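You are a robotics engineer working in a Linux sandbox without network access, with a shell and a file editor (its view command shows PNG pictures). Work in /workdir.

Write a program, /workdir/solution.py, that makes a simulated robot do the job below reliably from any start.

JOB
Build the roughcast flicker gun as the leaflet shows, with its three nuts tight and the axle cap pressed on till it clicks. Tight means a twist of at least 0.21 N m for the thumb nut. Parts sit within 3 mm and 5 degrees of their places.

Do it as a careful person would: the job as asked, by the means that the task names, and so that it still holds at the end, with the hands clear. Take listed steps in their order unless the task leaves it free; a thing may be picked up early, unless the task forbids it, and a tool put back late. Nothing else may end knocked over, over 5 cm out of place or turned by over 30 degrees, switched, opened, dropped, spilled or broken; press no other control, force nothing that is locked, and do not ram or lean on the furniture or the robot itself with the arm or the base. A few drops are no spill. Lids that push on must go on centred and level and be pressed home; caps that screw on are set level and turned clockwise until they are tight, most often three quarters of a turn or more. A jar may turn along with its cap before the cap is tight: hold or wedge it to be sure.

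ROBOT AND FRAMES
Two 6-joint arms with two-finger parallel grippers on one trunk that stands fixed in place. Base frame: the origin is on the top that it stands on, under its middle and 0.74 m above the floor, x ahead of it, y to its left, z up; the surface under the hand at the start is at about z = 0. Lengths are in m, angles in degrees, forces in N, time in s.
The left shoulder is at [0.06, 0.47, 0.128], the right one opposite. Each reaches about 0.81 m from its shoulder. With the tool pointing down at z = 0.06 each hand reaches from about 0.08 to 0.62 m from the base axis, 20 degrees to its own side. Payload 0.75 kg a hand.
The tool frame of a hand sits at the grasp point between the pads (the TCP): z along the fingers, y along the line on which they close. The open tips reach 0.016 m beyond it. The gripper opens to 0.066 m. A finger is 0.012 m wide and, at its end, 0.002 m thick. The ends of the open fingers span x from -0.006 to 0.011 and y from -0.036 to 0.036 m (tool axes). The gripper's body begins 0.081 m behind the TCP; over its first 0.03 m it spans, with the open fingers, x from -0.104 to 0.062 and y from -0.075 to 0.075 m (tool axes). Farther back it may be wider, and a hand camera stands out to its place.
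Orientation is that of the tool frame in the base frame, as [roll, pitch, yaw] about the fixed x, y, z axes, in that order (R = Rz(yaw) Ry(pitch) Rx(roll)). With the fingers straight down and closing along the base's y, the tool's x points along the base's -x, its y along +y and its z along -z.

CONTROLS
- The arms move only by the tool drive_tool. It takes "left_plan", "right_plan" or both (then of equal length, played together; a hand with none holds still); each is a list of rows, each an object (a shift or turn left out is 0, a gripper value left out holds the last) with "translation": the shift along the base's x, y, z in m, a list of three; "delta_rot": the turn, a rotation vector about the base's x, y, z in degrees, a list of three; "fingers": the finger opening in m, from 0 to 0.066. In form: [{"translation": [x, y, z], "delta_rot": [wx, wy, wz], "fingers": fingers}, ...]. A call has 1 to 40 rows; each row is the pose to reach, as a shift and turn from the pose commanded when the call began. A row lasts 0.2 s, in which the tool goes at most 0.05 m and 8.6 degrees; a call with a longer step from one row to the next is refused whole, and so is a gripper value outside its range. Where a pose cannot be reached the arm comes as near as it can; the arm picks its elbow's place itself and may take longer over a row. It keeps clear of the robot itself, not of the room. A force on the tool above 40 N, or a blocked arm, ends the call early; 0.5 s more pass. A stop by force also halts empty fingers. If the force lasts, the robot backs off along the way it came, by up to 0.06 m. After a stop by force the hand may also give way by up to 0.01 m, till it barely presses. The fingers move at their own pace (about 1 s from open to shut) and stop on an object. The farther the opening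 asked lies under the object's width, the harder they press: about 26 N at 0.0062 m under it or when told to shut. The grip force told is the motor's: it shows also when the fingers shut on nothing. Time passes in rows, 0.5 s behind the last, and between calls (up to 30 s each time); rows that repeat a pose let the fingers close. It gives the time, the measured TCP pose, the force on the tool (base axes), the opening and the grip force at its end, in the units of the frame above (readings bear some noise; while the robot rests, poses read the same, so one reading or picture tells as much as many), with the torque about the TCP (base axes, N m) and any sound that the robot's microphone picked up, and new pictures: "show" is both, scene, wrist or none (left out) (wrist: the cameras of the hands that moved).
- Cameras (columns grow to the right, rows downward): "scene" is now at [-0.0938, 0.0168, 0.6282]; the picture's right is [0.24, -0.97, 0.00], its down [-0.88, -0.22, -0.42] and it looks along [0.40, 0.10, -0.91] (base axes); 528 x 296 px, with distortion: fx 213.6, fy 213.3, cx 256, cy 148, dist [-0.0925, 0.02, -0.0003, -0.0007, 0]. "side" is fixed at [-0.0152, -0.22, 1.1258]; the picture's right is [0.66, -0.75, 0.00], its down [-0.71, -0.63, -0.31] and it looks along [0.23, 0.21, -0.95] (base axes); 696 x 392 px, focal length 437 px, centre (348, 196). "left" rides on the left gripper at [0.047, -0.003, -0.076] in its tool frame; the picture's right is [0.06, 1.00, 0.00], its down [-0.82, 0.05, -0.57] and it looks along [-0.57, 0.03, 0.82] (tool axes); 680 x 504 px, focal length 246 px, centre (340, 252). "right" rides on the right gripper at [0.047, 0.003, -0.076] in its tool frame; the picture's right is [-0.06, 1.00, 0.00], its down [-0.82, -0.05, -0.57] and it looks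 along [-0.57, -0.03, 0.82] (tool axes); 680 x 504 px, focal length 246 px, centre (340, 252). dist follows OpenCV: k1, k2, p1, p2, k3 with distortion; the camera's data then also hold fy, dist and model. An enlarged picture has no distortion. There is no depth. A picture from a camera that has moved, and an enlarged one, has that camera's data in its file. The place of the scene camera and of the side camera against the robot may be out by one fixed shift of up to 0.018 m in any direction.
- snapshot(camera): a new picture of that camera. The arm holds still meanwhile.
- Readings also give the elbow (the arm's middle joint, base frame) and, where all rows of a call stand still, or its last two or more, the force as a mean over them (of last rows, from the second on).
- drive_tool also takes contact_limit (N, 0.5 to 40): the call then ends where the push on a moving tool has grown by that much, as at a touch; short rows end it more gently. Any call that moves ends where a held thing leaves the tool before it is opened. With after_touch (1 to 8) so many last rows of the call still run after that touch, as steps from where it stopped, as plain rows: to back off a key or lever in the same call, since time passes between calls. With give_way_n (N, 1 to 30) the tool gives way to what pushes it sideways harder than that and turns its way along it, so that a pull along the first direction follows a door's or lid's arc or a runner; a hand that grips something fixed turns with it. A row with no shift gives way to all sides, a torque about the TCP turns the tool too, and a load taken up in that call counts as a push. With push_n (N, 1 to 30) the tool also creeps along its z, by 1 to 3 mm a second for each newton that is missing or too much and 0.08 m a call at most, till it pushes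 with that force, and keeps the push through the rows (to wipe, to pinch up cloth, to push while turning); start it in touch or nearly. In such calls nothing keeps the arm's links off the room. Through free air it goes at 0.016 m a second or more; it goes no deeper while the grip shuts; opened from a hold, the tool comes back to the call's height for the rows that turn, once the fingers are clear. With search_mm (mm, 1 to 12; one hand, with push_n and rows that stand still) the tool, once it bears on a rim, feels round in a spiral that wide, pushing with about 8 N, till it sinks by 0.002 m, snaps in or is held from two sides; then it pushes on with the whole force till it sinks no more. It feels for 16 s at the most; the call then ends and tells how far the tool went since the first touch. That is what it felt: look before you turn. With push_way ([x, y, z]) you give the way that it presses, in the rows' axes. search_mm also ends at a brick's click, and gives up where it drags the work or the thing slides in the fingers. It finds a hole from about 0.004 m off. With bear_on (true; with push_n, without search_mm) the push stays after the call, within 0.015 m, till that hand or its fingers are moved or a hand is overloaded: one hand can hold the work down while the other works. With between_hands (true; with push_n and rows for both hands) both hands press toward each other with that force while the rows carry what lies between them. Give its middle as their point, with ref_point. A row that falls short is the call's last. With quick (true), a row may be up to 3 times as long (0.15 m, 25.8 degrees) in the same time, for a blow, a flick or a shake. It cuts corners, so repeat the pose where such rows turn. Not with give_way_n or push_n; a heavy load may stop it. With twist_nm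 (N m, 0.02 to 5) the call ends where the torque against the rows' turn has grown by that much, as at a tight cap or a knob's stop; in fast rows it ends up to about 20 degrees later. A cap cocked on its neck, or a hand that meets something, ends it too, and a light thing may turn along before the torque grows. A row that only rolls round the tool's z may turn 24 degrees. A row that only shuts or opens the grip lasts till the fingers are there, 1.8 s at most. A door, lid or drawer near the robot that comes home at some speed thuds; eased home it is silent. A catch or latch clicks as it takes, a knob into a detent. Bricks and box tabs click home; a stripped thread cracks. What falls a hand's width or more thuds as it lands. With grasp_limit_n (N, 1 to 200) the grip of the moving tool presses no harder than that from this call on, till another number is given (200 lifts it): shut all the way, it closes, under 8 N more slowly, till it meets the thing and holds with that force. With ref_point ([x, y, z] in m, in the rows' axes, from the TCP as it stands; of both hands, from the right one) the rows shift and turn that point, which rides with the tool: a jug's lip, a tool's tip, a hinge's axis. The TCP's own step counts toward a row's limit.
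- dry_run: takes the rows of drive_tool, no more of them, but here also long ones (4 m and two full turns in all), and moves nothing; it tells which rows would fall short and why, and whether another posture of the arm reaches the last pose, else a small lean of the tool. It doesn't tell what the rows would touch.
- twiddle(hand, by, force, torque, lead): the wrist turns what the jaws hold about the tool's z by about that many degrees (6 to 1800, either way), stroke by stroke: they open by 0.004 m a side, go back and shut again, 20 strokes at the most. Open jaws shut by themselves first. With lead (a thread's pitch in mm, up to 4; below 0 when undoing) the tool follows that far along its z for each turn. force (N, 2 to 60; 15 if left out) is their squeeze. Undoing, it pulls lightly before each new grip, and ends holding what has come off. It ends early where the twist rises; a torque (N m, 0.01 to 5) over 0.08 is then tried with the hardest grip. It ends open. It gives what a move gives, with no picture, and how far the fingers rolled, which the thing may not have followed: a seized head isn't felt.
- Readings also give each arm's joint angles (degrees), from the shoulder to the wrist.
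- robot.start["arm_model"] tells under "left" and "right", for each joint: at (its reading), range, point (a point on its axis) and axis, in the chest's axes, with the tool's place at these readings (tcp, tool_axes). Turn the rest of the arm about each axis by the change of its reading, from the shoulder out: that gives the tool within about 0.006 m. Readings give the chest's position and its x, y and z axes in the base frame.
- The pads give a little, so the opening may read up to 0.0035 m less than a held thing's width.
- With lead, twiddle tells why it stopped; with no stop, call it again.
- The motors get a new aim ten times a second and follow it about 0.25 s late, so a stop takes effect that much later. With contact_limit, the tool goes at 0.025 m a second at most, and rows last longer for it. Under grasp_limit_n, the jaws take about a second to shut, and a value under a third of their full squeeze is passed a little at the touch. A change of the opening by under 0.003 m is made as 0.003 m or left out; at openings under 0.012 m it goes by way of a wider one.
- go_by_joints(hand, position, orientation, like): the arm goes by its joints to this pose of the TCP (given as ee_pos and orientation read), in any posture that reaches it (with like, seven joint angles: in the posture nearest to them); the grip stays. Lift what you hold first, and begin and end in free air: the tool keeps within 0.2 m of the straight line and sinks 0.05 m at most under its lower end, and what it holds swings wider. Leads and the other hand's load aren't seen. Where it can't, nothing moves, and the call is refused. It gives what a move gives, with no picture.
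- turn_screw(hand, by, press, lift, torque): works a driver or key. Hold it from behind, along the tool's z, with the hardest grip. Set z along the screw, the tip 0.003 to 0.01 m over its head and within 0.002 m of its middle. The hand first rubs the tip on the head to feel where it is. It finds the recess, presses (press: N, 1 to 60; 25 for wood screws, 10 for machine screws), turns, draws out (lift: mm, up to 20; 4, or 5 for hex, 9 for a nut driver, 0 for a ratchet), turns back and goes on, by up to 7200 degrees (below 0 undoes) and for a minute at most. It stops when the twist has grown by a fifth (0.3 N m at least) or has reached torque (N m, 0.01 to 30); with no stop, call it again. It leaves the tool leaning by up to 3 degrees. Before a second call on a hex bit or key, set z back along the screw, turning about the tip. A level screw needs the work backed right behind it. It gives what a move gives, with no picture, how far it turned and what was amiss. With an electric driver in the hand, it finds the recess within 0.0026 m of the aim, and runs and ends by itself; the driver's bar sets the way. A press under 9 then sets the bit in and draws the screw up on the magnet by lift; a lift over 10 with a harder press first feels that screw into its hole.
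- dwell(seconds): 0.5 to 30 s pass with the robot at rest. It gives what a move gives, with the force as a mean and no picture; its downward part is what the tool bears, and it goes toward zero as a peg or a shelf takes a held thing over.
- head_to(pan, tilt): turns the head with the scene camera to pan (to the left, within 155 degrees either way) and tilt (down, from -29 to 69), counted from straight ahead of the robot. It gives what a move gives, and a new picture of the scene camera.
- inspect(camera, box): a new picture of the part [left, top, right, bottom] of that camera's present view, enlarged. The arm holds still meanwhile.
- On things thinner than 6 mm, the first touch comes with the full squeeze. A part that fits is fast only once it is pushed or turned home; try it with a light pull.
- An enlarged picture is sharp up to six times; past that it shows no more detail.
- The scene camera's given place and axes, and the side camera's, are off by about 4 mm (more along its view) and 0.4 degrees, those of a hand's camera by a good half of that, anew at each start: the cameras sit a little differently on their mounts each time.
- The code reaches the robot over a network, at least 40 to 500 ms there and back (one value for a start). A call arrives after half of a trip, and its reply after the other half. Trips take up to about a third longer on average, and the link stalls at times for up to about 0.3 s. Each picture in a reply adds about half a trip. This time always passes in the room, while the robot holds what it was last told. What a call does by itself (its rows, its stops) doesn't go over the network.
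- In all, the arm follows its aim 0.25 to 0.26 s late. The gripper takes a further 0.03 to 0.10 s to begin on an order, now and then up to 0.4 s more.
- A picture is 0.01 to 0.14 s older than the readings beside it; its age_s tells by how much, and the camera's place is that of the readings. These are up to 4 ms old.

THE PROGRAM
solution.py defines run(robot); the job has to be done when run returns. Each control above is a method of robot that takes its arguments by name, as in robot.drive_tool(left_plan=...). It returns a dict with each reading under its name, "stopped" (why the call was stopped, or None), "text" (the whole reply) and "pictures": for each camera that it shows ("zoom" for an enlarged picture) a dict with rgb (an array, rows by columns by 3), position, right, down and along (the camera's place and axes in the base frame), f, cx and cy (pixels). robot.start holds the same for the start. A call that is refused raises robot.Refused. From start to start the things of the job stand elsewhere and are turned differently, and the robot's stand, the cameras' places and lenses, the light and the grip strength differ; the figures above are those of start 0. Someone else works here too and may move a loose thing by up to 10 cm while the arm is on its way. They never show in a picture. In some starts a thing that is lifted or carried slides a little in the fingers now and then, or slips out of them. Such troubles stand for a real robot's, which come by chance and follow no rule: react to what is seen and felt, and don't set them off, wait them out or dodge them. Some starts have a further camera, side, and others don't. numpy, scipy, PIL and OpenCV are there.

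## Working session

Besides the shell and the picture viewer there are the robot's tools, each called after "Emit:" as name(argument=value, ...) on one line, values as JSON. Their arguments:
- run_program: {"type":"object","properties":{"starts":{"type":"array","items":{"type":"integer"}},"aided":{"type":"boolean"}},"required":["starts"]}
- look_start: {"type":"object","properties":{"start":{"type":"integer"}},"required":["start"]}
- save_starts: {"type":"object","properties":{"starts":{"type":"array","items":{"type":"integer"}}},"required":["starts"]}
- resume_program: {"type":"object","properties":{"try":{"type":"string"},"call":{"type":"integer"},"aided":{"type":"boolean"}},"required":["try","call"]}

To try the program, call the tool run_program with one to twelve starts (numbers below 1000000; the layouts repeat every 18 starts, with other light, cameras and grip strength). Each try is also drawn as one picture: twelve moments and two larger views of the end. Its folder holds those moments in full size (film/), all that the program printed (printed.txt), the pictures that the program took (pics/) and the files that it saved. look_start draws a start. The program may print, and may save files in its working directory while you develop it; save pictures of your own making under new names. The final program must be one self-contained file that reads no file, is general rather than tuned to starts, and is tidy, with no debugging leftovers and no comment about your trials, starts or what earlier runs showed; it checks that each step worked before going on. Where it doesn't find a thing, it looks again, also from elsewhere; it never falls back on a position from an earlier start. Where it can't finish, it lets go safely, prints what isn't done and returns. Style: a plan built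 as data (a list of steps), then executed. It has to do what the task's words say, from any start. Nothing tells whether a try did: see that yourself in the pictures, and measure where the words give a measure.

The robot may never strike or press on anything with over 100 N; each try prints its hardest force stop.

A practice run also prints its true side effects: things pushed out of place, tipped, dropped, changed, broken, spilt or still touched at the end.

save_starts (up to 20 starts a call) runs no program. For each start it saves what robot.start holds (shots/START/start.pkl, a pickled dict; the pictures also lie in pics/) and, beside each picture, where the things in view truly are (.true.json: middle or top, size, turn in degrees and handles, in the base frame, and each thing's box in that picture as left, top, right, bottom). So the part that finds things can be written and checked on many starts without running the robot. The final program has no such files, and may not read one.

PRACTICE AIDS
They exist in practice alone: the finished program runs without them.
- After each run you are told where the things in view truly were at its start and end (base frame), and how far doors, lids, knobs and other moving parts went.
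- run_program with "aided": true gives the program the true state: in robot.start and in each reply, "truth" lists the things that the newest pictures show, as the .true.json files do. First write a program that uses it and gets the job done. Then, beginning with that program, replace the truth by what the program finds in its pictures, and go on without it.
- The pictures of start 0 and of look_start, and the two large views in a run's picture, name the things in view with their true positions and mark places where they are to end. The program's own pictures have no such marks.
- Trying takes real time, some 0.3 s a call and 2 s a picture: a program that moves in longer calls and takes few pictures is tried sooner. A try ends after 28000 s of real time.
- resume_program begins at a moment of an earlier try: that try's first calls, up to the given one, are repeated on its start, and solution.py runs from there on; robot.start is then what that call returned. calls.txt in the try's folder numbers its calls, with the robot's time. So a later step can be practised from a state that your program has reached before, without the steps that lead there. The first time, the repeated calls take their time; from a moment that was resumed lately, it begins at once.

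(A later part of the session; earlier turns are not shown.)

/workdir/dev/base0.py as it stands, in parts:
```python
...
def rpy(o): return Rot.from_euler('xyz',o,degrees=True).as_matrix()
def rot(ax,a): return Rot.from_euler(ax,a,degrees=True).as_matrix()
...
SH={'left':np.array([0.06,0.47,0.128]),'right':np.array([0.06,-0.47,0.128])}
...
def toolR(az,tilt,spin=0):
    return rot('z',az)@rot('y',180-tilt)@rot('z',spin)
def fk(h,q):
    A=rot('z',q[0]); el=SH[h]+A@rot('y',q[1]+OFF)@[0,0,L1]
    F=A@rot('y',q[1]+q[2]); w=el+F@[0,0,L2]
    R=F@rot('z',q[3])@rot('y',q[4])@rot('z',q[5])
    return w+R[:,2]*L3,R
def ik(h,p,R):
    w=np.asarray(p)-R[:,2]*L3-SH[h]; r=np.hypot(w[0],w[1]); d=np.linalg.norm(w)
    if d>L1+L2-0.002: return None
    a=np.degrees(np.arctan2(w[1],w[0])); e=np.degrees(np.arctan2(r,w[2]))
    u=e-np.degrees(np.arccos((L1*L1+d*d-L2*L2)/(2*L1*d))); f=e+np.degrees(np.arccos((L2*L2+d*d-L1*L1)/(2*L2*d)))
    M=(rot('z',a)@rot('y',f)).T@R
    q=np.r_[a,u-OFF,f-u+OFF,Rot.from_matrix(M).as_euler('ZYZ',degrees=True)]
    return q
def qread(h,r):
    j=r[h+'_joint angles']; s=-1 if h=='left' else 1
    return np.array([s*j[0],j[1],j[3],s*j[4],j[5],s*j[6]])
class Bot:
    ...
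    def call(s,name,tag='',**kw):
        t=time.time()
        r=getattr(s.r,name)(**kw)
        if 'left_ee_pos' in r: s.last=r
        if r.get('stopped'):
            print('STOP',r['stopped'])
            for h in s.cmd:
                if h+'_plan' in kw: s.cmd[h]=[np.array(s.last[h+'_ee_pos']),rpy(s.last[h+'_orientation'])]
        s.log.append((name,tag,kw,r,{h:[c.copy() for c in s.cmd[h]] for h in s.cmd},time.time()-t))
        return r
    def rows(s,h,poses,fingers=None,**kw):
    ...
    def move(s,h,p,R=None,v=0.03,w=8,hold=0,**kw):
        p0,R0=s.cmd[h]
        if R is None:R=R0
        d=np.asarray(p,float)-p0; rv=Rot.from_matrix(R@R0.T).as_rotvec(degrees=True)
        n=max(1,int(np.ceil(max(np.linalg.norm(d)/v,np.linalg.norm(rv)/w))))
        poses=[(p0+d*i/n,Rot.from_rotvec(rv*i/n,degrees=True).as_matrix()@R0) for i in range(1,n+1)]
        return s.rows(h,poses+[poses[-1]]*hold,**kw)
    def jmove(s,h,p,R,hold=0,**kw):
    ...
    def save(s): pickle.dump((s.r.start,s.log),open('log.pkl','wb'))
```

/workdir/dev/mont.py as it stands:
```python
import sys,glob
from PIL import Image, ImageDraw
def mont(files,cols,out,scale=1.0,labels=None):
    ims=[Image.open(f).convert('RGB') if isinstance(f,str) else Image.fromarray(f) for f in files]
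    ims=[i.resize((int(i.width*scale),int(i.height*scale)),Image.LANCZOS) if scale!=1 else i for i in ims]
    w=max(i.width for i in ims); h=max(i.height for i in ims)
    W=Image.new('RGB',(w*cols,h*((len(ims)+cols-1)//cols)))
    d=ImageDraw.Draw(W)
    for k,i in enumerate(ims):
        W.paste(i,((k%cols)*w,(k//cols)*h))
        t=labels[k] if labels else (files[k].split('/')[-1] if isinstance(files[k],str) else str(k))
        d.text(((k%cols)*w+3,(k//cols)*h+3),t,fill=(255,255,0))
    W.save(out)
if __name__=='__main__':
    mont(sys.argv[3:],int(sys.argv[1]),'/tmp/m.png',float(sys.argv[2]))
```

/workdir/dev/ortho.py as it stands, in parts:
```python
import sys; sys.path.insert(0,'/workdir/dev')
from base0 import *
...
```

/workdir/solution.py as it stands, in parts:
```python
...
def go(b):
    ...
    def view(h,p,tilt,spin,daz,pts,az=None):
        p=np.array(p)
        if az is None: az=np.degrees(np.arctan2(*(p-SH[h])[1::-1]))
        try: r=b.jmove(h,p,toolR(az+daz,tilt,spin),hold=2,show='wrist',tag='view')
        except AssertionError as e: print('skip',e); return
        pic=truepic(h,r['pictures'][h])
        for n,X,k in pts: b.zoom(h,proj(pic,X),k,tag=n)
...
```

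```bash
cd /workdir; cat > /tmp/t.py <<'E'
import sys; sys.path.insert(0,'/workdir/dev')
from base0 import *
from mont import mont
np.set_printoptions(precision=2,suppress=True,linewidth=220)
st,log=pickle.load(open('/workdir/runs/005_start2/log.pkl','rb'))
ims=[];lab=[]
for k,(n,tag,kw,r,cmd,t) in enumerate(log):
    if r.get('stopped'): print(k,r['left_ee_pos'],r['left_elbow'],r['left_joint angles'],r['left_contact_force'])
    if n=='inspect': ims.append(r['pictures']['zoom']['rgb']); lab.append(f'{k} {tag}')
for i in range(0,len(ims),12): mont(ims[i:i+12],4,f'/tmp/m{i//12}.png',0.75,lab[i:i+12])
print(len(ims))
import matplotlib; matplotlib.use('Agg'); import matplotlib.pyplot as plt
f,ax=plt.subplots(2,3,figsize=(16,9))
for j in range(6):
    L=[(ik('left',*cmd['left']),ik('left',np.array(r['left_ee_pos']),rpy(r['left_orientation'])),qread('left',r)) for n,tag,kw,r,cmd,t in log if tag=='j%d'%j]
    L=np.array(L); a=ax.flat[j]; a.plot(L[:,0,j],L[:,1,j],'.-'); a.plot(L[:,0,j],L[:,2,j],'x'); a.plot(L[:,0,j],L[:,0,j],'k'); a.grid()
plt.tight_layout(); plt.savefig('/tmp/p.png',dpi=80)
for n,tag,kw,r,cmd,t in log:
    if tag=='dwell': print(r['left_ee_pos'],r['left_orientation'],r['left_contact_force'],qread('left',r)-ik('left',*cmd['left']))
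E
python3 /tmp/t.py
```

```text
23 [0.2615, 0.1744, 0.182] [0.0321, 0.522, 0.428] [61.6, -22.3, 0.0, 132.0, -21.6, 29.7, 28.6] [-0.9, 1.9, -0.7]
37 [0.1556, 0.1926, 0.1193] [0.037, 0.5242, 0.428] [67.4, -22.3, 0.0, 137.2, 7.9, 41.9, -15.4] [-0.4, -0.5, -0.2]
46Traceback (most recent call last):
  File "/tmp/t.py", line 12, in <module>
    import matplotlib; matplotlib.use('Agg'); import matplotlib.pyplot as plt
    ^^^^^^^^^^^^^^^^^
ModuleNotFoundError: No module named 'matplotlib'
```

```bash
cd /workdir; cat > /tmp/t.py <<'E'
import sys; sys.path.insert(0,'/workdir/dev')
from base0 import *
np.set_printoptions(precision=2,suppress=True,linewidth=250)
st,log=pickle.load(open('/workdir/runs/005_start2/log.pkl','rb'))
for j in range(6):
    L=[(ik('left',*cmd['left']),ik('left',np.array(r['left_ee_pos']),rpy(r['left_orientation'])),qread('left',r)) for n,tag,kw,r,cmd,t in log if tag=='j%d'%j]
    L=np.array(L); print('joint',j); print(' '.join('%5.2f'%x for x in L[:,0,j]-L[0,0,j])); print(' '.join('%5.2f'%x for x in L[:,1,j]-L[0,0,j]))
for n,tag,kw,r,cmd,t in log:
    if tag=='dwell': print(np.array(r['left_ee_pos'])*1000,r['left_orientation'],r['left_contact_force'],qread('left',r)-ik('left',*cmd['left']))
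E
python3 /tmp/t.py
```

```text
joint 0
 0.00  0.10  0.20  0.30  0.40  0.50  0.60  0.70  0.80  0.90  1.00  1.10  1.20  1.10  1.00  0.90  0.80  0.70  0.60  0.50  0.40  0.30  0.20  0.10  0.00 -0.10 -0.20 -0.30 -0.40 -0.50 -0.60 -0.70 -0.80 -0.90 -1.00 -1.10 -1.20 -0.90 -0.60 -0.30  0.00
-0.43 -0.38 -0.26 -0.22 -0.13 -0.08 -0.04  0.13  0.14  0.28  0.40  0.47  0.62  0.66  0.65  0.66  0.66  0.65  0.62  0.61  0.45  0.43  0.31  0.17  0.11  0.09 -0.03 -0.22 -0.23 -0.27 -0.27 -0.39 -0.40 -0.67 -0.70 -0.88 -1.00 -1.00 -0.97 -0.68 -0.42
joint 1
 0.00  0.10  0.20  0.30  0.40  0.50  0.60  0.70  0.80  0.90  1.00  1.10  1.20  1.10  1.00  0.90  0.80  0.70  0.60  0.50  0.40  0.30  0.20  0.10  0.00 -0.10 -0.20 -0.30 -0.40 -0.50 -0.60 -0.70 -0.80 -0.90 -1.00 -1.10 -1.20 -0.90 -0.60 -0.30  0.00
 0.95  0.89  0.84  0.90  0.93  0.93  0.88  0.89  0.95  1.15  1.29  1.32  1.33  1.34  1.34  1.35  1.36  1.39  1.34  1.35  1.33  1.33  1.33  1.27  1.26  1.26  1.22  1.19  1.10  0.60  0.58  0.59  0.58  0.54  0.50  0.52  0.08  0.08 -0.03  0.06  0.07
joint 2
 0.00  0.13  0.26  0.39  0.52  0.65  0.78  0.91  1.04  1.17  1.30  1.43  1.56  1.43  1.30  1.17  1.04  0.91  0.78  0.65  0.52  0.39  0.26  0.13  0.00 -0.13 -0.26 -0.39 -0.52 -0.65 -0.78 -0.91 -1.04 -1.17 -1.30 -1.43 -1.56 -1.17 -0.78 -0.39  0.00
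-0.04  0.03 -0.04  0.15  0.20  0.23  0.43  0.49  0.66  0.76  1.15  1.17  1.32  1.39  1.41  1.29  1.20  1.28  1.28  0.95  0.82  0.57  0.49  0.42  0.20  0.15  0.16 -0.16 -0.27 -0.33 -0.38 -0.42 -0.62 -0.81 -1.05 -1.26 -1.26 -1.24 -1.23 -0.87 -0.30
joint 3
 0.00  0.20  0.40  0.60  0.80  1.00  1.20  1.40  1.60  1.80  2.00  2.20  2.40  2.20  2.00  1.80  1.60  1.40  1.20  1.00  0.80  0.60  0.40  0.20  0.00 -0.20 -0.40 -0.60 -0.80 -1.00 -1.20 -1.40 -1.60 -1.80 -2.00 -2.20 -2.40 -1.80 -1.20 -0.60  0.00
 0.33  0.33  0.42  0.61  0.99  1.11  1.48  1.48  1.48  2.08  2.08  2.43  2.45  2.45  2.52  2.15  2.26  1.75  1.77  1.36  1.36  1.09  1.09  0.59  0.32  0.32  0.32 -0.47 -0.46 -0.46 -0.46 -1.13 -1.12 -1.12 -1.80 -1.80 -1.80 -1.52 -1.34 -0.35 -0.07
joint 4
 0.00  0.20  0.40  0.60  0.80  1.00  1.20  1.40  1.60  1.80  2.00  2.20  2.40  2.20  2.00  1.80  1.60  1.40  1.20  1.00  0.80  0.60  0.40  0.20  0.00 -0.20 -0.40 -0.60 -0.80 -1.00 -1.20 -1.40 -1.60 -1.80 -2.00 -2.20 -2.40 -1.80 -1.20 -0.60  0.00
-0.32 -0.30  0.21  0.22  0.67  0.76  0.76  0.98  1.70  1.72  1.78  1.88  1.98  1.98  1.98  1.79  1.72  1.62  1.37  1.14  0.86  0.78  0.20  0.18 -0.19 -0.18 -0.18 -0.70 -0.70 -1.09 -1.09 -1.54 -1.67 -1.79 -2.22 -2.22 -2.61 -2.14 -1.50 -0.98 -0.37
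joint 5
 0.00  0.20  0.40  0.60  0.80  1.00  1.20  1.40  1.60  1.80  2.00  2.20  2.40  2.20  2.00  1.80  1.60  1.40  1.20  1.00  0.80  0.60  0.40  0.20  0.00 -0.20 -0.40 -0.60 -0.80 -1.00 -1.20 -1.40 -1.60 -1.80 -2.00 -2.20 -2.40 -1.80 -1.20 -0.60  0.00
-0.22 -0.22 -0.22  0.03  0.14  0.23  0.26  0.26  0.91  0.91  0.91  1.69  1.77  1.77  1.77  1.76  1.49  1.51  1.44  1.33  0.69  0.70  0.70 -0.08 -0.09 -0.13 -0.21 -0.21 -0.89 -1.04 -1.04 -1.04 -1.81 -1.85 -1.85 -1.87 -2.03 -2.03 -1.78 -1.09 -1.07
[301.2  98.2 226.1] [179.8, 14.7, 125.7] [0.5, -0.2, 0.3] [-0.2   0.63 -0.18  0.49 -0.16 -0.92]
[301.   98.2 226. ] [179.8, 14.7, 125.7] [0.2, 0.1, -0.4] [-0.2   0.63 -0.18  0.49 -0.16 -0.92]
[300.9  98.1 225.9] [179.7, 14.7, 125.6] [0.5, -1.0, 0.5] [-0.2   0.63 -0.08  0.49 -0.16 -0.92]
[300.8  98.1 225.9] [179.7, 14.7, 125.6] [0.5, -0.3, 0.3] [-0.3   0.63 -0.08  0.49 -0.16 -0.92]
[300.7  98.1 225.9] [179.7, 14.7, 125.6] [0.3, -0.3, 0.4] [-0.3   0.63 -0.08  0.49 -0.16 -0.92]
[300.7  98.1 225.8] [179.7, 14.7, 125.5] [-0.9, -0.9, -0.1] [-0.3   0.63 -0.08  0.49 -0.16 -0.82]
```

View /tmp/m0.png

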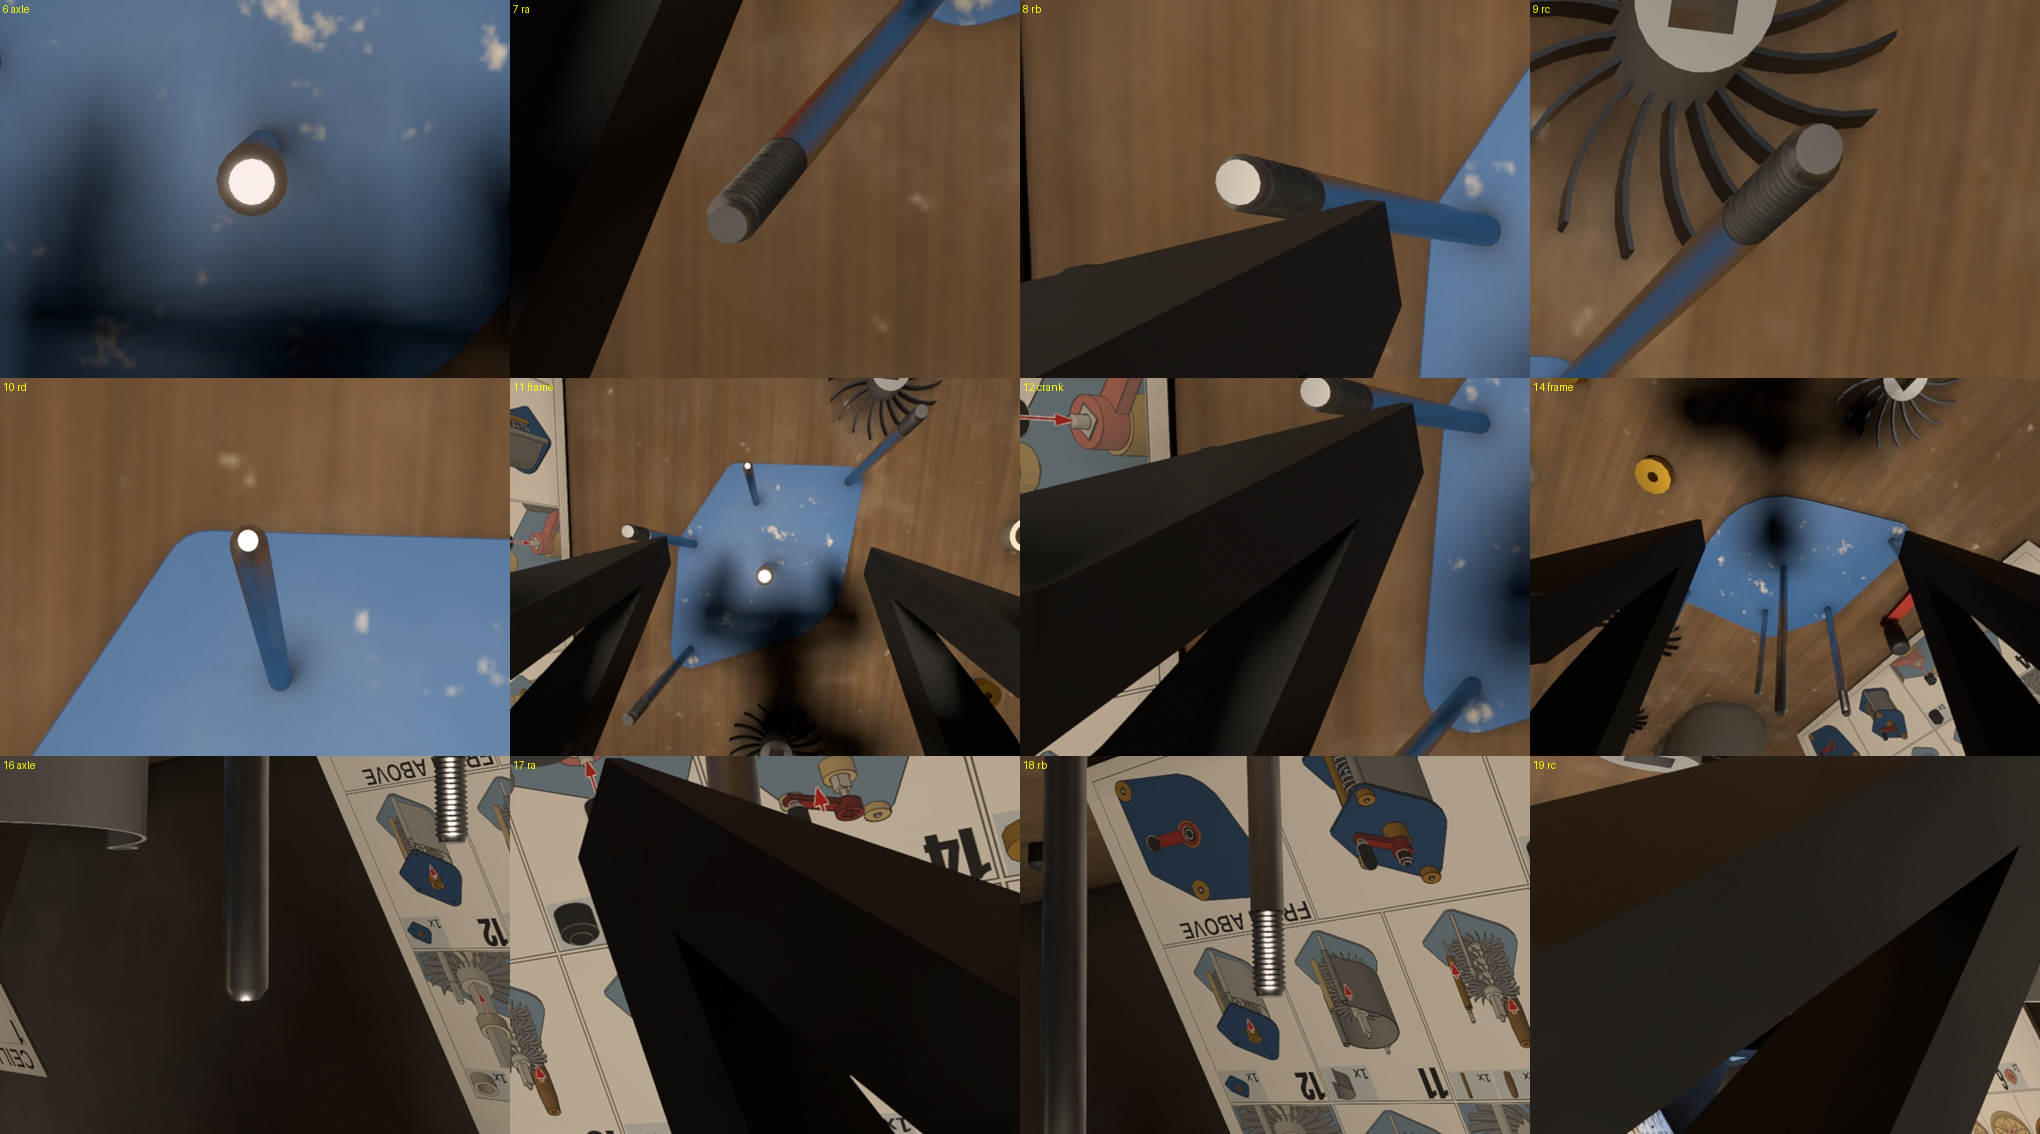

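View /tmp/m1.png

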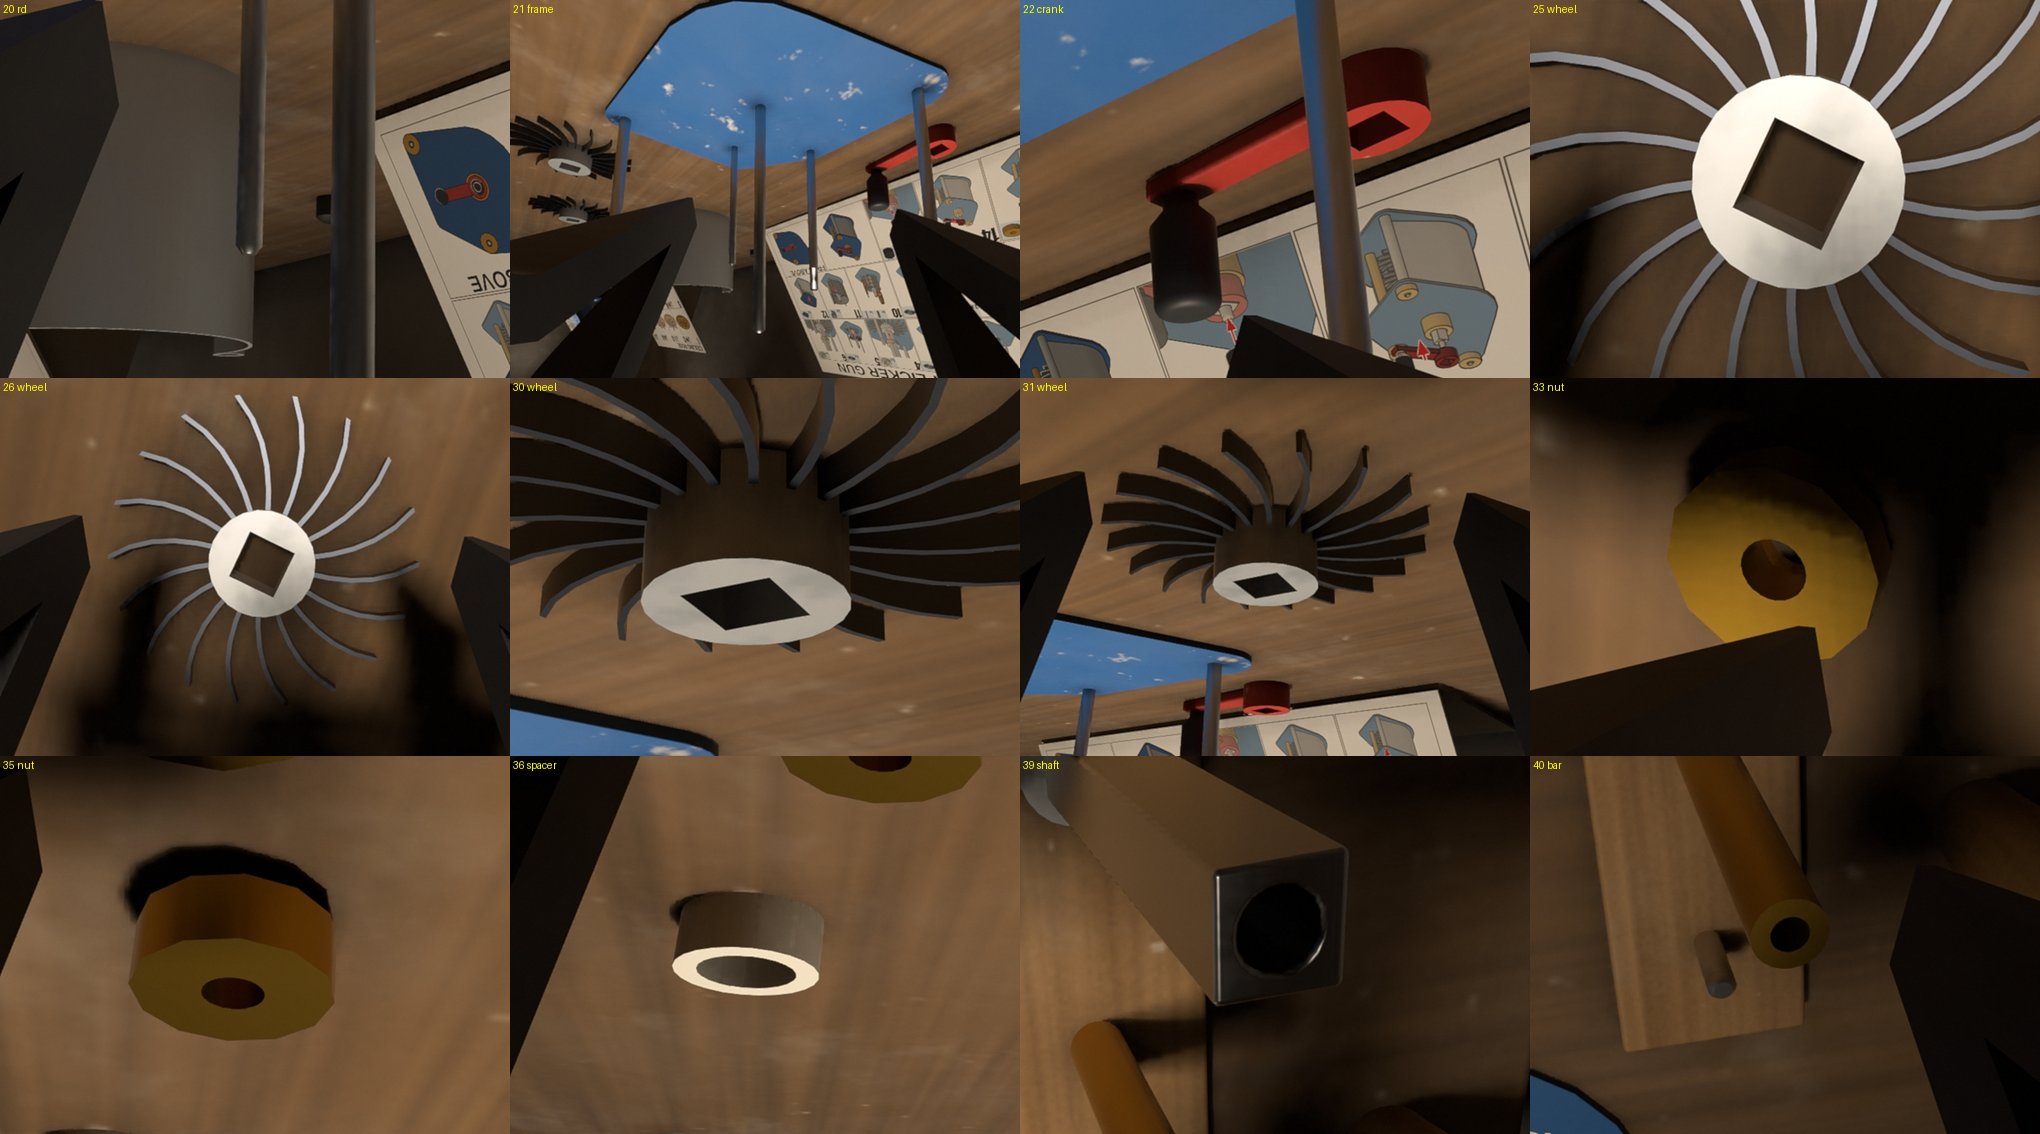

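View /tmp/m2.png

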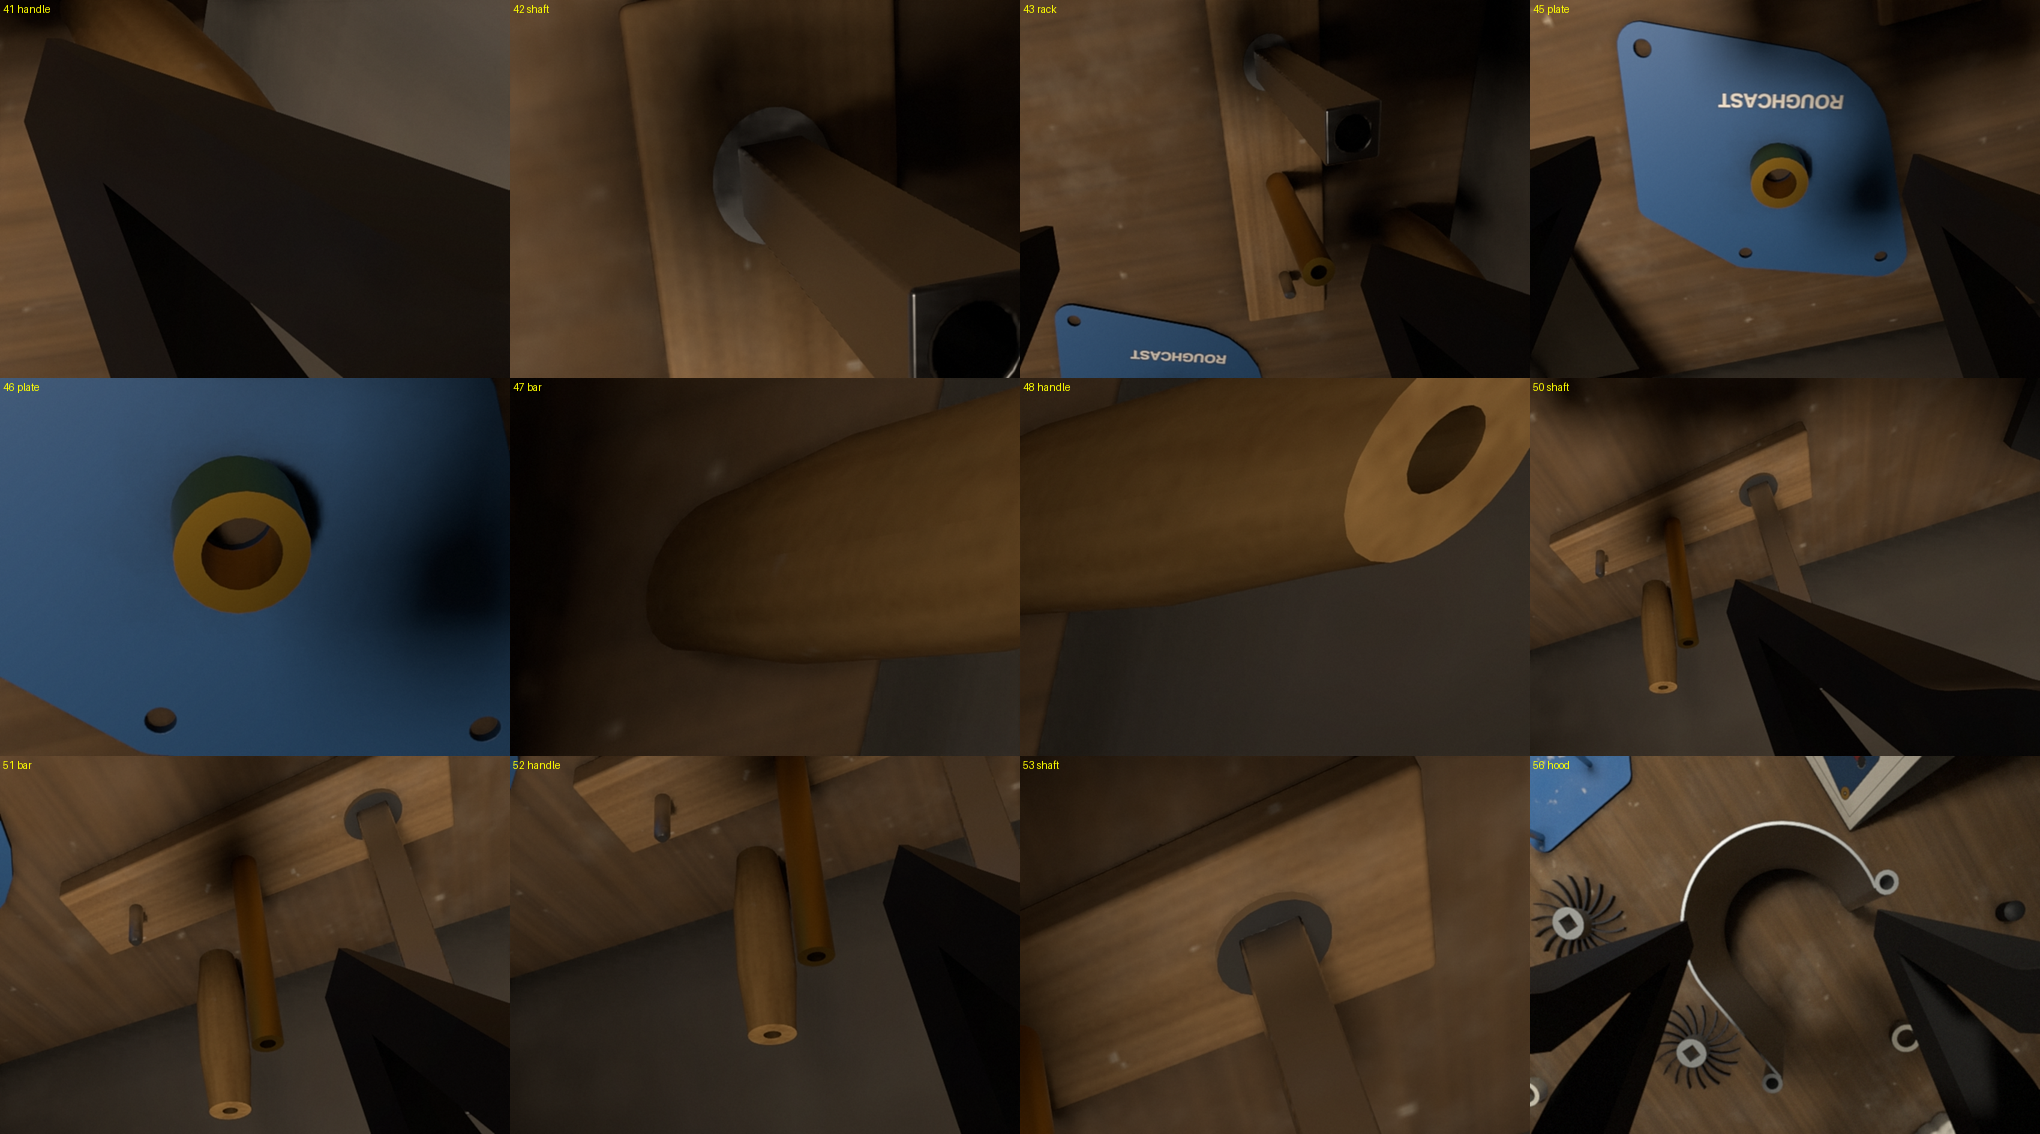

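View /tmp/m3.png

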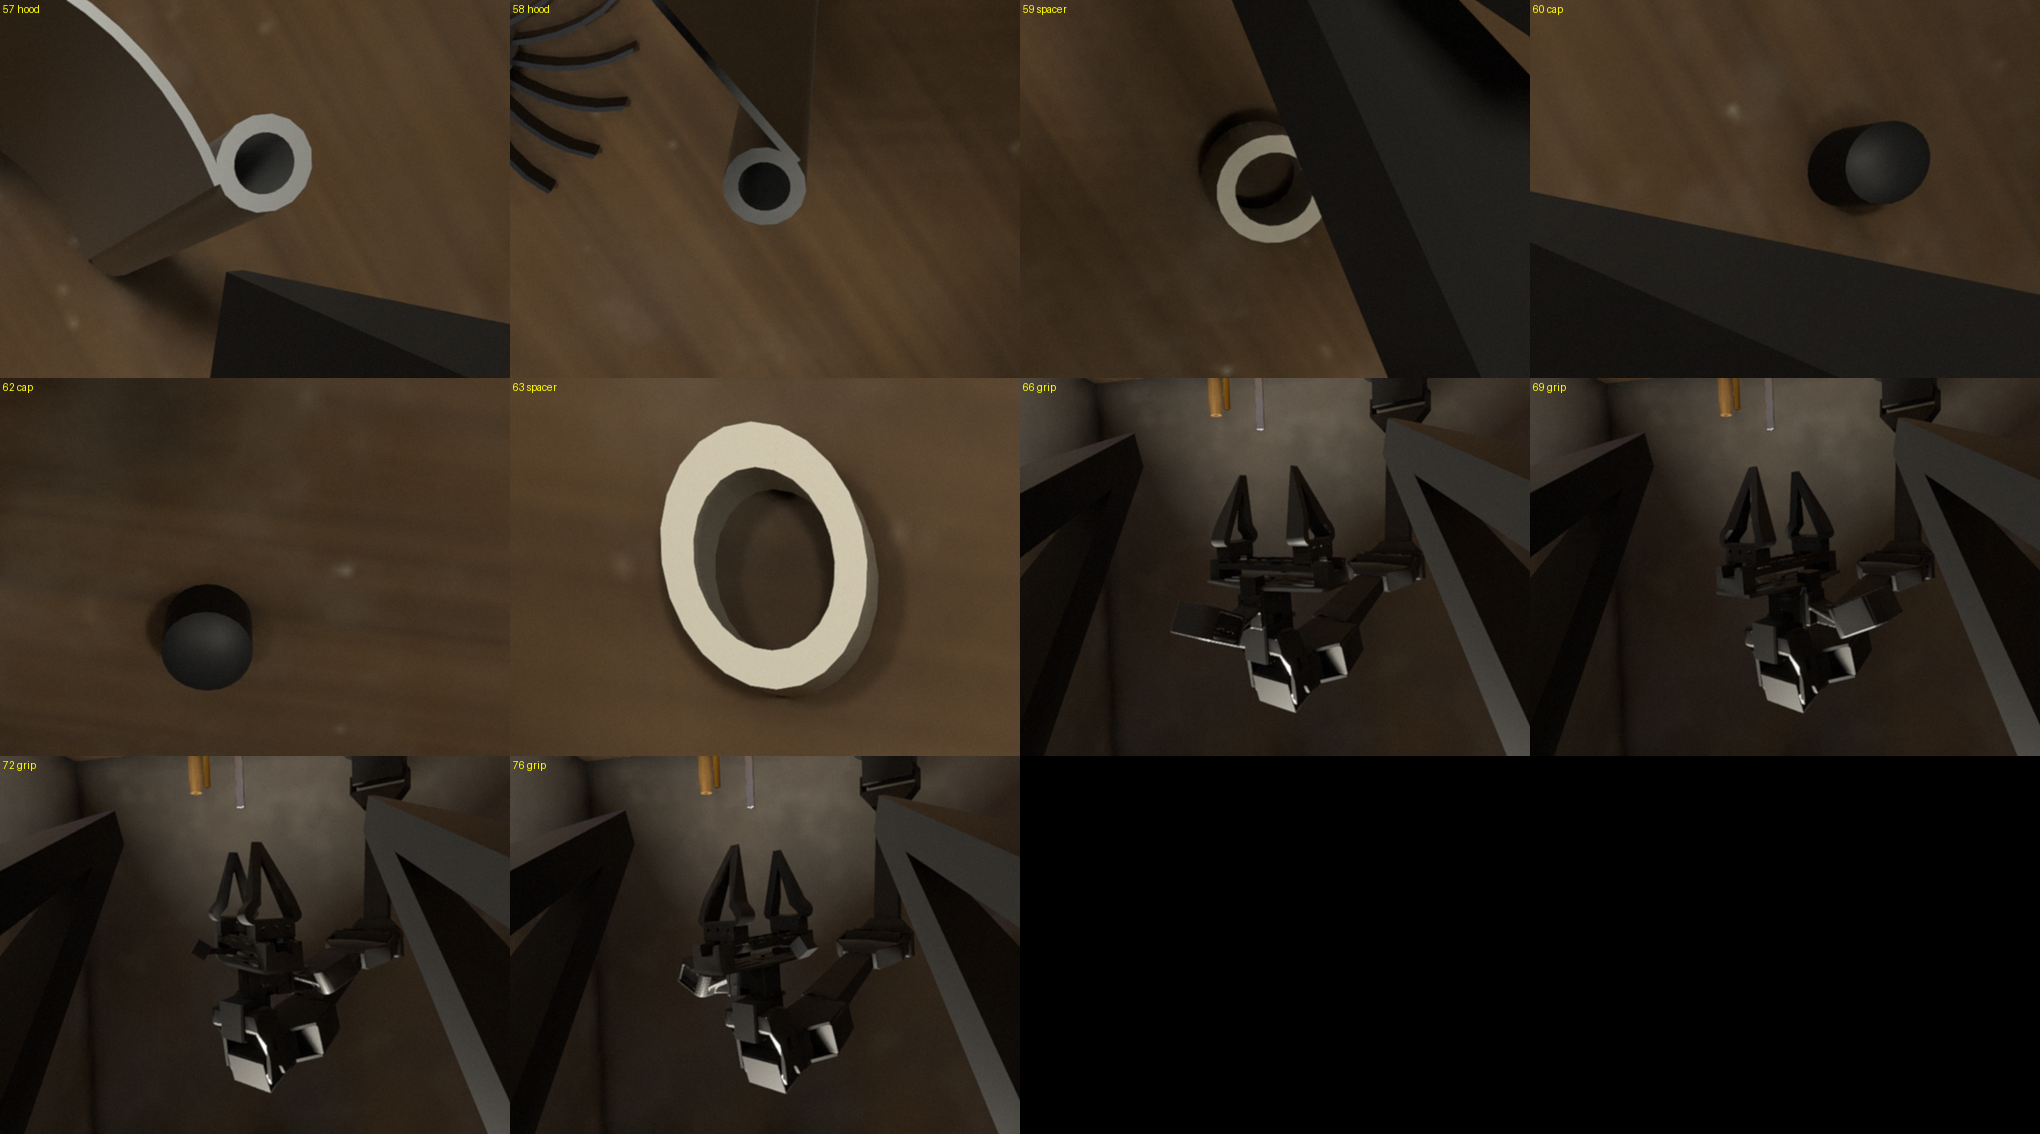

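```bash
cd /workdir; cat dev/base0.py > solution.py; cat >> solution.py <<'E'
def run(robot):
    b=Bot(robot)
    try: go(b)
    finally: b.save()
def go(b):
    rng=np.random.default_rng(0)
    for h in SH:
        p=b.cmd[h][0]+[0,0,0.02]
        r=b.call('go_by_joints',hand=h,position=list(p),orientation=[180,0,180]); b.cmd[h]=[p,toolR(0,0)]
    b.jmove('right',[0.27,-0.42,0.3],toolR(10,0))
    h='left'
    b.jmove(h,[0.335,0.04,0.23],toolR(-85,28,180),hold=2)
    q0=ik(h,*b.cmd[h])
    U=np.array([0.8,-1.3,-1.0,1.3,1.0,1.5])
    def play(qs,tag):
        b.rows(h,[fk(h,q) for q in qs],tag=tag)
    for name,prof in (('step+',[1,1.5,1.5,1.5,0,0]),('step-',[-1,-1.5,-1.5,-1.5,0,0]),('ramp+',[1,2,2,2,1.6,1.2,0.8,0.4,0,0]),('ramp-',[-1,-2,-2,-2,-1.6,-1.2,-0.8,-0.4,0,0]),
                      ('dith',[1.6,1.6,-1.3,-1.3,1,1,-0.8,-0.8,0.6,0.6,-0.4,-0.4,0.2,0.2,0]),('dithfast',[1.6,-1.5,1.4,-1.3,1.2,-1.1,1,-0.9,0.8,-0.7,0.6,-0.5,0.4,-0.2,0])):
        for i in range(14):
            q=q0+rng.uniform(-0.4,0.4,6)
            play([q+U*a for a in prof],name)
            if i<3: b.call('dwell',seconds=1.5,tag=name+'w')
    q=q0
    for amp in (0.4,0.6,0.8,1.0,1.3):
        for s in (1,1,1,-1,-1,-1):
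            play([q+U*amp*s,q],'pulse%.1f'%(amp*s))
    # time course of one step
    play([q+U*2]*4,'tc')
    play([q],'tc')
    for i in range(8): b.call('dwell',seconds=0.5,tag='tc')
E
```

```text
(no output)
```

Emit:
run_program(starts=[2], aided=true)

```text
start 2: the program crashed; ended at 162 s after 73 calls; force stops 0; side effects: none; picture: runs/006_start2/film.png
truly, at the start (base frame, m): flicker gun frame middle [0.342, 0.035, 0.085], turned -88.0 degrees; square shaft middle [0.315, 0.46, 0.092], turned -90.0 degrees; spring comb wheel middle [0.318, 0.218, 0.009], turned -99.0 degrees; nylon spacer middle [0.101, -0.015, 0.006], turned 160.0 degrees; spring comb wheel middle [0.184, 0.29, 0.009], turned -104.0 degrees; nylon spacer middle [0.072, -0.26, 0.006], turned 67.0 degrees; spring comb wheel middle [0.244, -0.142, 0.009], turned -93.0 degrees; nylon spacer middle [0.47, -0.435, 0.006], turned -68.0 degrees; spring comb wheel middle [0.268, -0.323, 0.009], turned -88.0 degrees; flicker bar middle [0.38, 0.46, 0.07], turned -90.0 degrees; wooden carrying handle middle [0.427, 0.54, 0.056], turned -144.0 degrees; curved hood middle [0.423, -0.281, 0.056], turned -84.0 degrees; upper side plate middle [0.558, 0.365, 0.013], turned -105.0 degrees; crank middle [0.481, 0.072, 0.025], turned -83.0 degrees; thumb nut middle [0.112, 0.144, 0.007], turned 163.0 degrees; thumb nut middle [0.12, 0.085, 0.007], turned 92.0 degrees
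truly, at the end (base frame, m): flicker gun frame middle [0.342, 0.035, 0.085], turned -88.0 degrees; square shaft middle [0.315, 0.46, 0.092], turned -90.0 degrees; spring comb wheel middle [0.318, 0.218, 0.009], turned -99.0 degrees; nylon spacer middle [0.101, -0.015, 0.006], turned 160.0 degrees; spring comb wheel middle [0.184, 0.29, 0.009], turned -104.0 degrees; nylon spacer middle [0.072, -0.26, 0.006], turned 67.0 degrees; spring comb wheel middle [0.244, -0.142, 0.009], turned -93.0 degrees; nylon spacer middle [0.47, -0.435, 0.006], turned -68.0 degrees; spring comb wheel middle [0.268, -0.323, 0.009], turned -88.0 degrees; flicker bar middle [0.38, 0.46, 0.07], turned -90.0 degrees; wooden carrying handle middle [0.427, 0.54, 0.056], turned -144.0 degrees; curved hood middle [0.423, -0.281, 0.056], turned -84.0 degrees; upper side plate middle [0.558, 0.365, 0.013], turned -105.0 degrees; crank middle [0.481, 0.072, 0.025], turned -83.0 degrees; thumb nut middle [0.112, 0.144, 0.007], turned 163.0 degrees; thumb nut middle [0.12, 0.085, 0.007], turned 92.0 degrees
Traceback (most recent call last):
  File "solution.py", line 83, in run
    try: go(b)
         ~~^^^
  File "solution.py", line 101, in go
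    play([q+U*a for a in prof],name)
    ~~~~^^^^^^^^^^^^^^^^^^^^^^^^^^^^
  File "solution.py", line 96, in play
    b.rows(h,[fk(h,q) for q in qs],tag=tag)
    ~~~~~~^^^^^^^^^^^^^^^^^^^^^^^^^^^^^^^^^
  File "solution.py", line 57, in rows
    r=s.call('drive_tool',**{h+'_plan':rows},**{k:v for k,v in kw.items() if k!='show' or not poses})
  File "solution.py", line 40, in call
    r=getattr(s.r,name)(**kw)
Refused: row 3 steps farther than a row can; nothing moved
```

```bash
cd /workdir; cat > /tmp/t.py <<'E'
import sys,glob; sys.path.insert(0,'/workdir/dev')
from base0 import *
np.set_printoptions(precision=2,suppress=True,linewidth=250)
st,log=pickle.load(open(sorted(glob.glob('/workdir/runs/*/log.pkl'))[-1],'rb'))
D={}
for n,tag,kw,r,cmd,t in log:
    if not tag: continue
    qc=ik('left',*cmd['left']); p=np.array(r['left_ee_pos']); qm=ik('left',p,rpy(r['left_orientation']))
    D.setdefault(tag,[]).append(np.r_[qm-qc,(p-cmd['left'][0])@rot('z',qc[0])*1000])
    if tag[:2] in('pu','tc'): print(tag,r['time_s'],D[tag][-1])
for k,v in D.items():
    if k[:2] in('pu','tc'): continue
    v=np.array(v); print(k,'mean',v.mean(0),'std',v.std(0))
    if k[-1]=='w': print('   drift',(v-np.array(D[k[:-1]][:3])).mean(0))
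E
python3 /tmp/t.py
```

```text
step+ mean [ 0.22  0.35  0.28  0.23  0.09  0.33 -0.36  2.6  -5.3 ] std [0.13 0.19 0.34 0.14 0.17 0.28 1.01 0.99 0.94]
step+w mean [ 0.29  0.27  0.5   0.11  0.18  0.38 -1.41  2.87 -6.04] std [0.09 0.1  0.22 0.07 0.18 0.12 0.6  0.93 0.89]
   drift [-0.02  0.02  0.07 -0.06 -0.01  0.   -0.16 -0.3  -0.57]
step- mean [ -0.32   1.63   1.19   0.02  -0.03  -0.39  -1.5   -2.77 -22.18] std [0.15 0.2  0.3  0.14 0.24 0.22 0.81 1.05 0.63]
step-w mean [ -0.25   1.66   1.06   0.02   0.01  -0.13  -1.18  -2.17 -21.63] std [0.08 0.09 0.26 0.15 0.33 0.19 0.09 0.41 0.54]
   drift [ 0.05 -0.08 -0.04 -0.05 -0.    0.07  0.1   0.34  1.03]
ramp+ mean [ 0.16  0.41  0.19  0.36  0.08  0.23  0.    2.54 -5.34] std [0.12 0.06 0.22 0.16 0.23 0.22 0.31 0.91 1.05]
ramp+w mean [ 0.04  0.44  0.13  0.54  0.11  0.09  0.03  1.97 -5.39] std [0.09 0.04 0.03 0.07 0.07 0.03 0.28 0.59 0.21]
   drift [-0.09  0.06  0.    0.06  0.02 -0.15 -0.05 -0.6  -0.6 ]
ramp- mean [ -0.34   1.72   1.14  -0.08  -0.04  -0.37  -1.13  -3.21 -22.57] std [0.08 0.07 0.14 0.12 0.12 0.16 0.41 0.62 0.98]
ramp-w mean [ -0.36   1.55   1.23  -0.02  -0.16  -0.44  -1.38  -3.2  -21.5 ] std [0.06 0.02 0.04 0.01 0.07 0.15 0.11 0.52 0.04]
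   drift [-0.   -0.1  -0.    0.04 -0.04 -0.04  0.01  0.12  0.9 ]
```

```bash
cd /workdir; cat dev/base0.py > solution.py; cat >> solution.py <<'E'
def run(robot):
    b=Bot(robot)
    try: go(b)
    finally: b.save()
def go(b):
    rng=np.random.default_rng(0)
    for h in SH:
        p=b.cmd[h][0]+[0,0,0.02]
        r=b.call('go_by_joints',hand=h,position=list(p),orientation=[180,0,180]); b.cmd[h]=[p,toolR(0,0)]
    b.jmove('right',[0.27,-0.42,0.3],toolR(10,0))
    h='left'
    b.jmove(h,[0.335,0.04,0.24],toolR(-85,28,180),hold=2)
    q0=ik(h,*b.cmd[h])
    U=np.array([0.3,-0.66,0.5,0.25,0.1,0.3])
    def play(qs,tag):
        b.rows(h,[fk(h,q) for q in qs],tag=tag)
    for name,prof in (('dith',[2,2,-1.6,-1.6,1.3,1.3,-1.1,-1.1,0.9,0.9,-0.7,-0.7,0]),('dithfast',[2.4,-2.2,2,-1.8,1.6,-1.4,1.2,-1,0.8,-0.6,0]),('dithshort',[3,-2.2,1.5,-1,0])):
        for i in range(12):
            q=q0+rng.uniform(-0.6,0.6,6)
            play([q+U*a for a in prof],name)
            if i<3: b.call('dwell',seconds=1.5,tag=name+'w')
    q=q0
    for amp in (1.0,1.3,1.6,2.0):
        for s in (1,1,1,-1,-1,-1):
            play([q+U*amp*s,q],'pulse%.1f'%(amp*s))
    p0,R0=fk(h,q0); A=rot('z',q0[0])
    for k,ax in enumerate(([0,1,0],[1,0,0],[0,0,-1])):
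        ax=A@ax
        b.move(h,p0-ax*0.02); b.move(h,p0,v=0.005)
        for i in range(24): b.move(h,p0+ax*0.0003*(i+1),tag='tc%d'%k)
E
```

```text
(no output)
```

Emit:
run_program(starts=[2], aided=true)

```text
start 2: the program ran to its end; ended at 216 s after 151 calls; force stops 0; side effects: none; picture: runs/007_start2/film.png
truly, at the start (base frame, m): flicker gun frame middle [0.342, 0.035, 0.085], turned -88.0 degrees; square shaft middle [0.315, 0.46, 0.092], turned -90.0 degrees; spring comb wheel middle [0.318, 0.218, 0.009], turned -99.0 degrees; nylon spacer middle [0.101, -0.015, 0.006], turned 160.0 degrees; spring comb wheel middle [0.184, 0.29, 0.009], turned -104.0 degrees; nylon spacer middle [0.072, -0.26, 0.006], turned 67.0 degrees; spring comb wheel middle [0.244, -0.142, 0.009], turned -93.0 degrees; nylon spacer middle [0.47, -0.435, 0.006], turned -68.0 degrees; spring comb wheel middle [0.268, -0.323, 0.009], turned -88.0 degrees; flicker bar middle [0.38, 0.46, 0.07], turned -90.0 degrees; wooden carrying handle middle [0.427, 0.54, 0.056], turned -144.0 degrees; curved hood middle [0.423, -0.281, 0.056], turned -84.0 degrees; upper side plate middle [0.558, 0.365, 0.013], turned -105.0 degrees; crank middle [0.481, 0.072, 0.025], turned -83.0 degrees; thumb nut middle [0.112, 0.144, 0.007], turned 163.0 degrees; thumb nut middle [0.12, 0.085, 0.007], turned 92.0 degrees
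truly, at the end (base frame, m): flicker gun frame middle [0.342, 0.035, 0.085], turned -88.0 degrees; square shaft middle [0.315, 0.46, 0.092], turned -90.0 degrees; spring comb wheel middle [0.318, 0.218, 0.009], turned -99.0 degrees; nylon spacer middle [0.101, -0.015, 0.006], turned 160.0 degrees; spring comb wheel middle [0.184, 0.29, 0.009], turned -104.0 degrees; nylon spacer middle [0.072, -0.26, 0.006], turned 67.0 degrees; spring comb wheel middle [0.244, -0.142, 0.009], turned -93.0 degrees; nylon spacer middle [0.47, -0.435, 0.006], turned -68.0 degrees; spring comb wheel middle [0.268, -0.323, 0.009], turned -88.0 degrees; flicker bar middle [0.38, 0.46, 0.07], turned -90.0 degrees; wooden carrying handle middle [0.427, 0.54, 0.056], turned -144.0 degrees; curved hood middle [0.423, -0.281, 0.056], turned -84.0 degrees; upper side plate middle [0.558, 0.365, 0.013], turned -105.0 degrees; crank middle [0.481, 0.072, 0.025], turned -83.0 degrees; thumb nut middle [0.112, 0.144, 0.007], turned 163.0 degrees; thumb nut middle [0.12, 0.085, 0.007], turned 92.0 degrees
```

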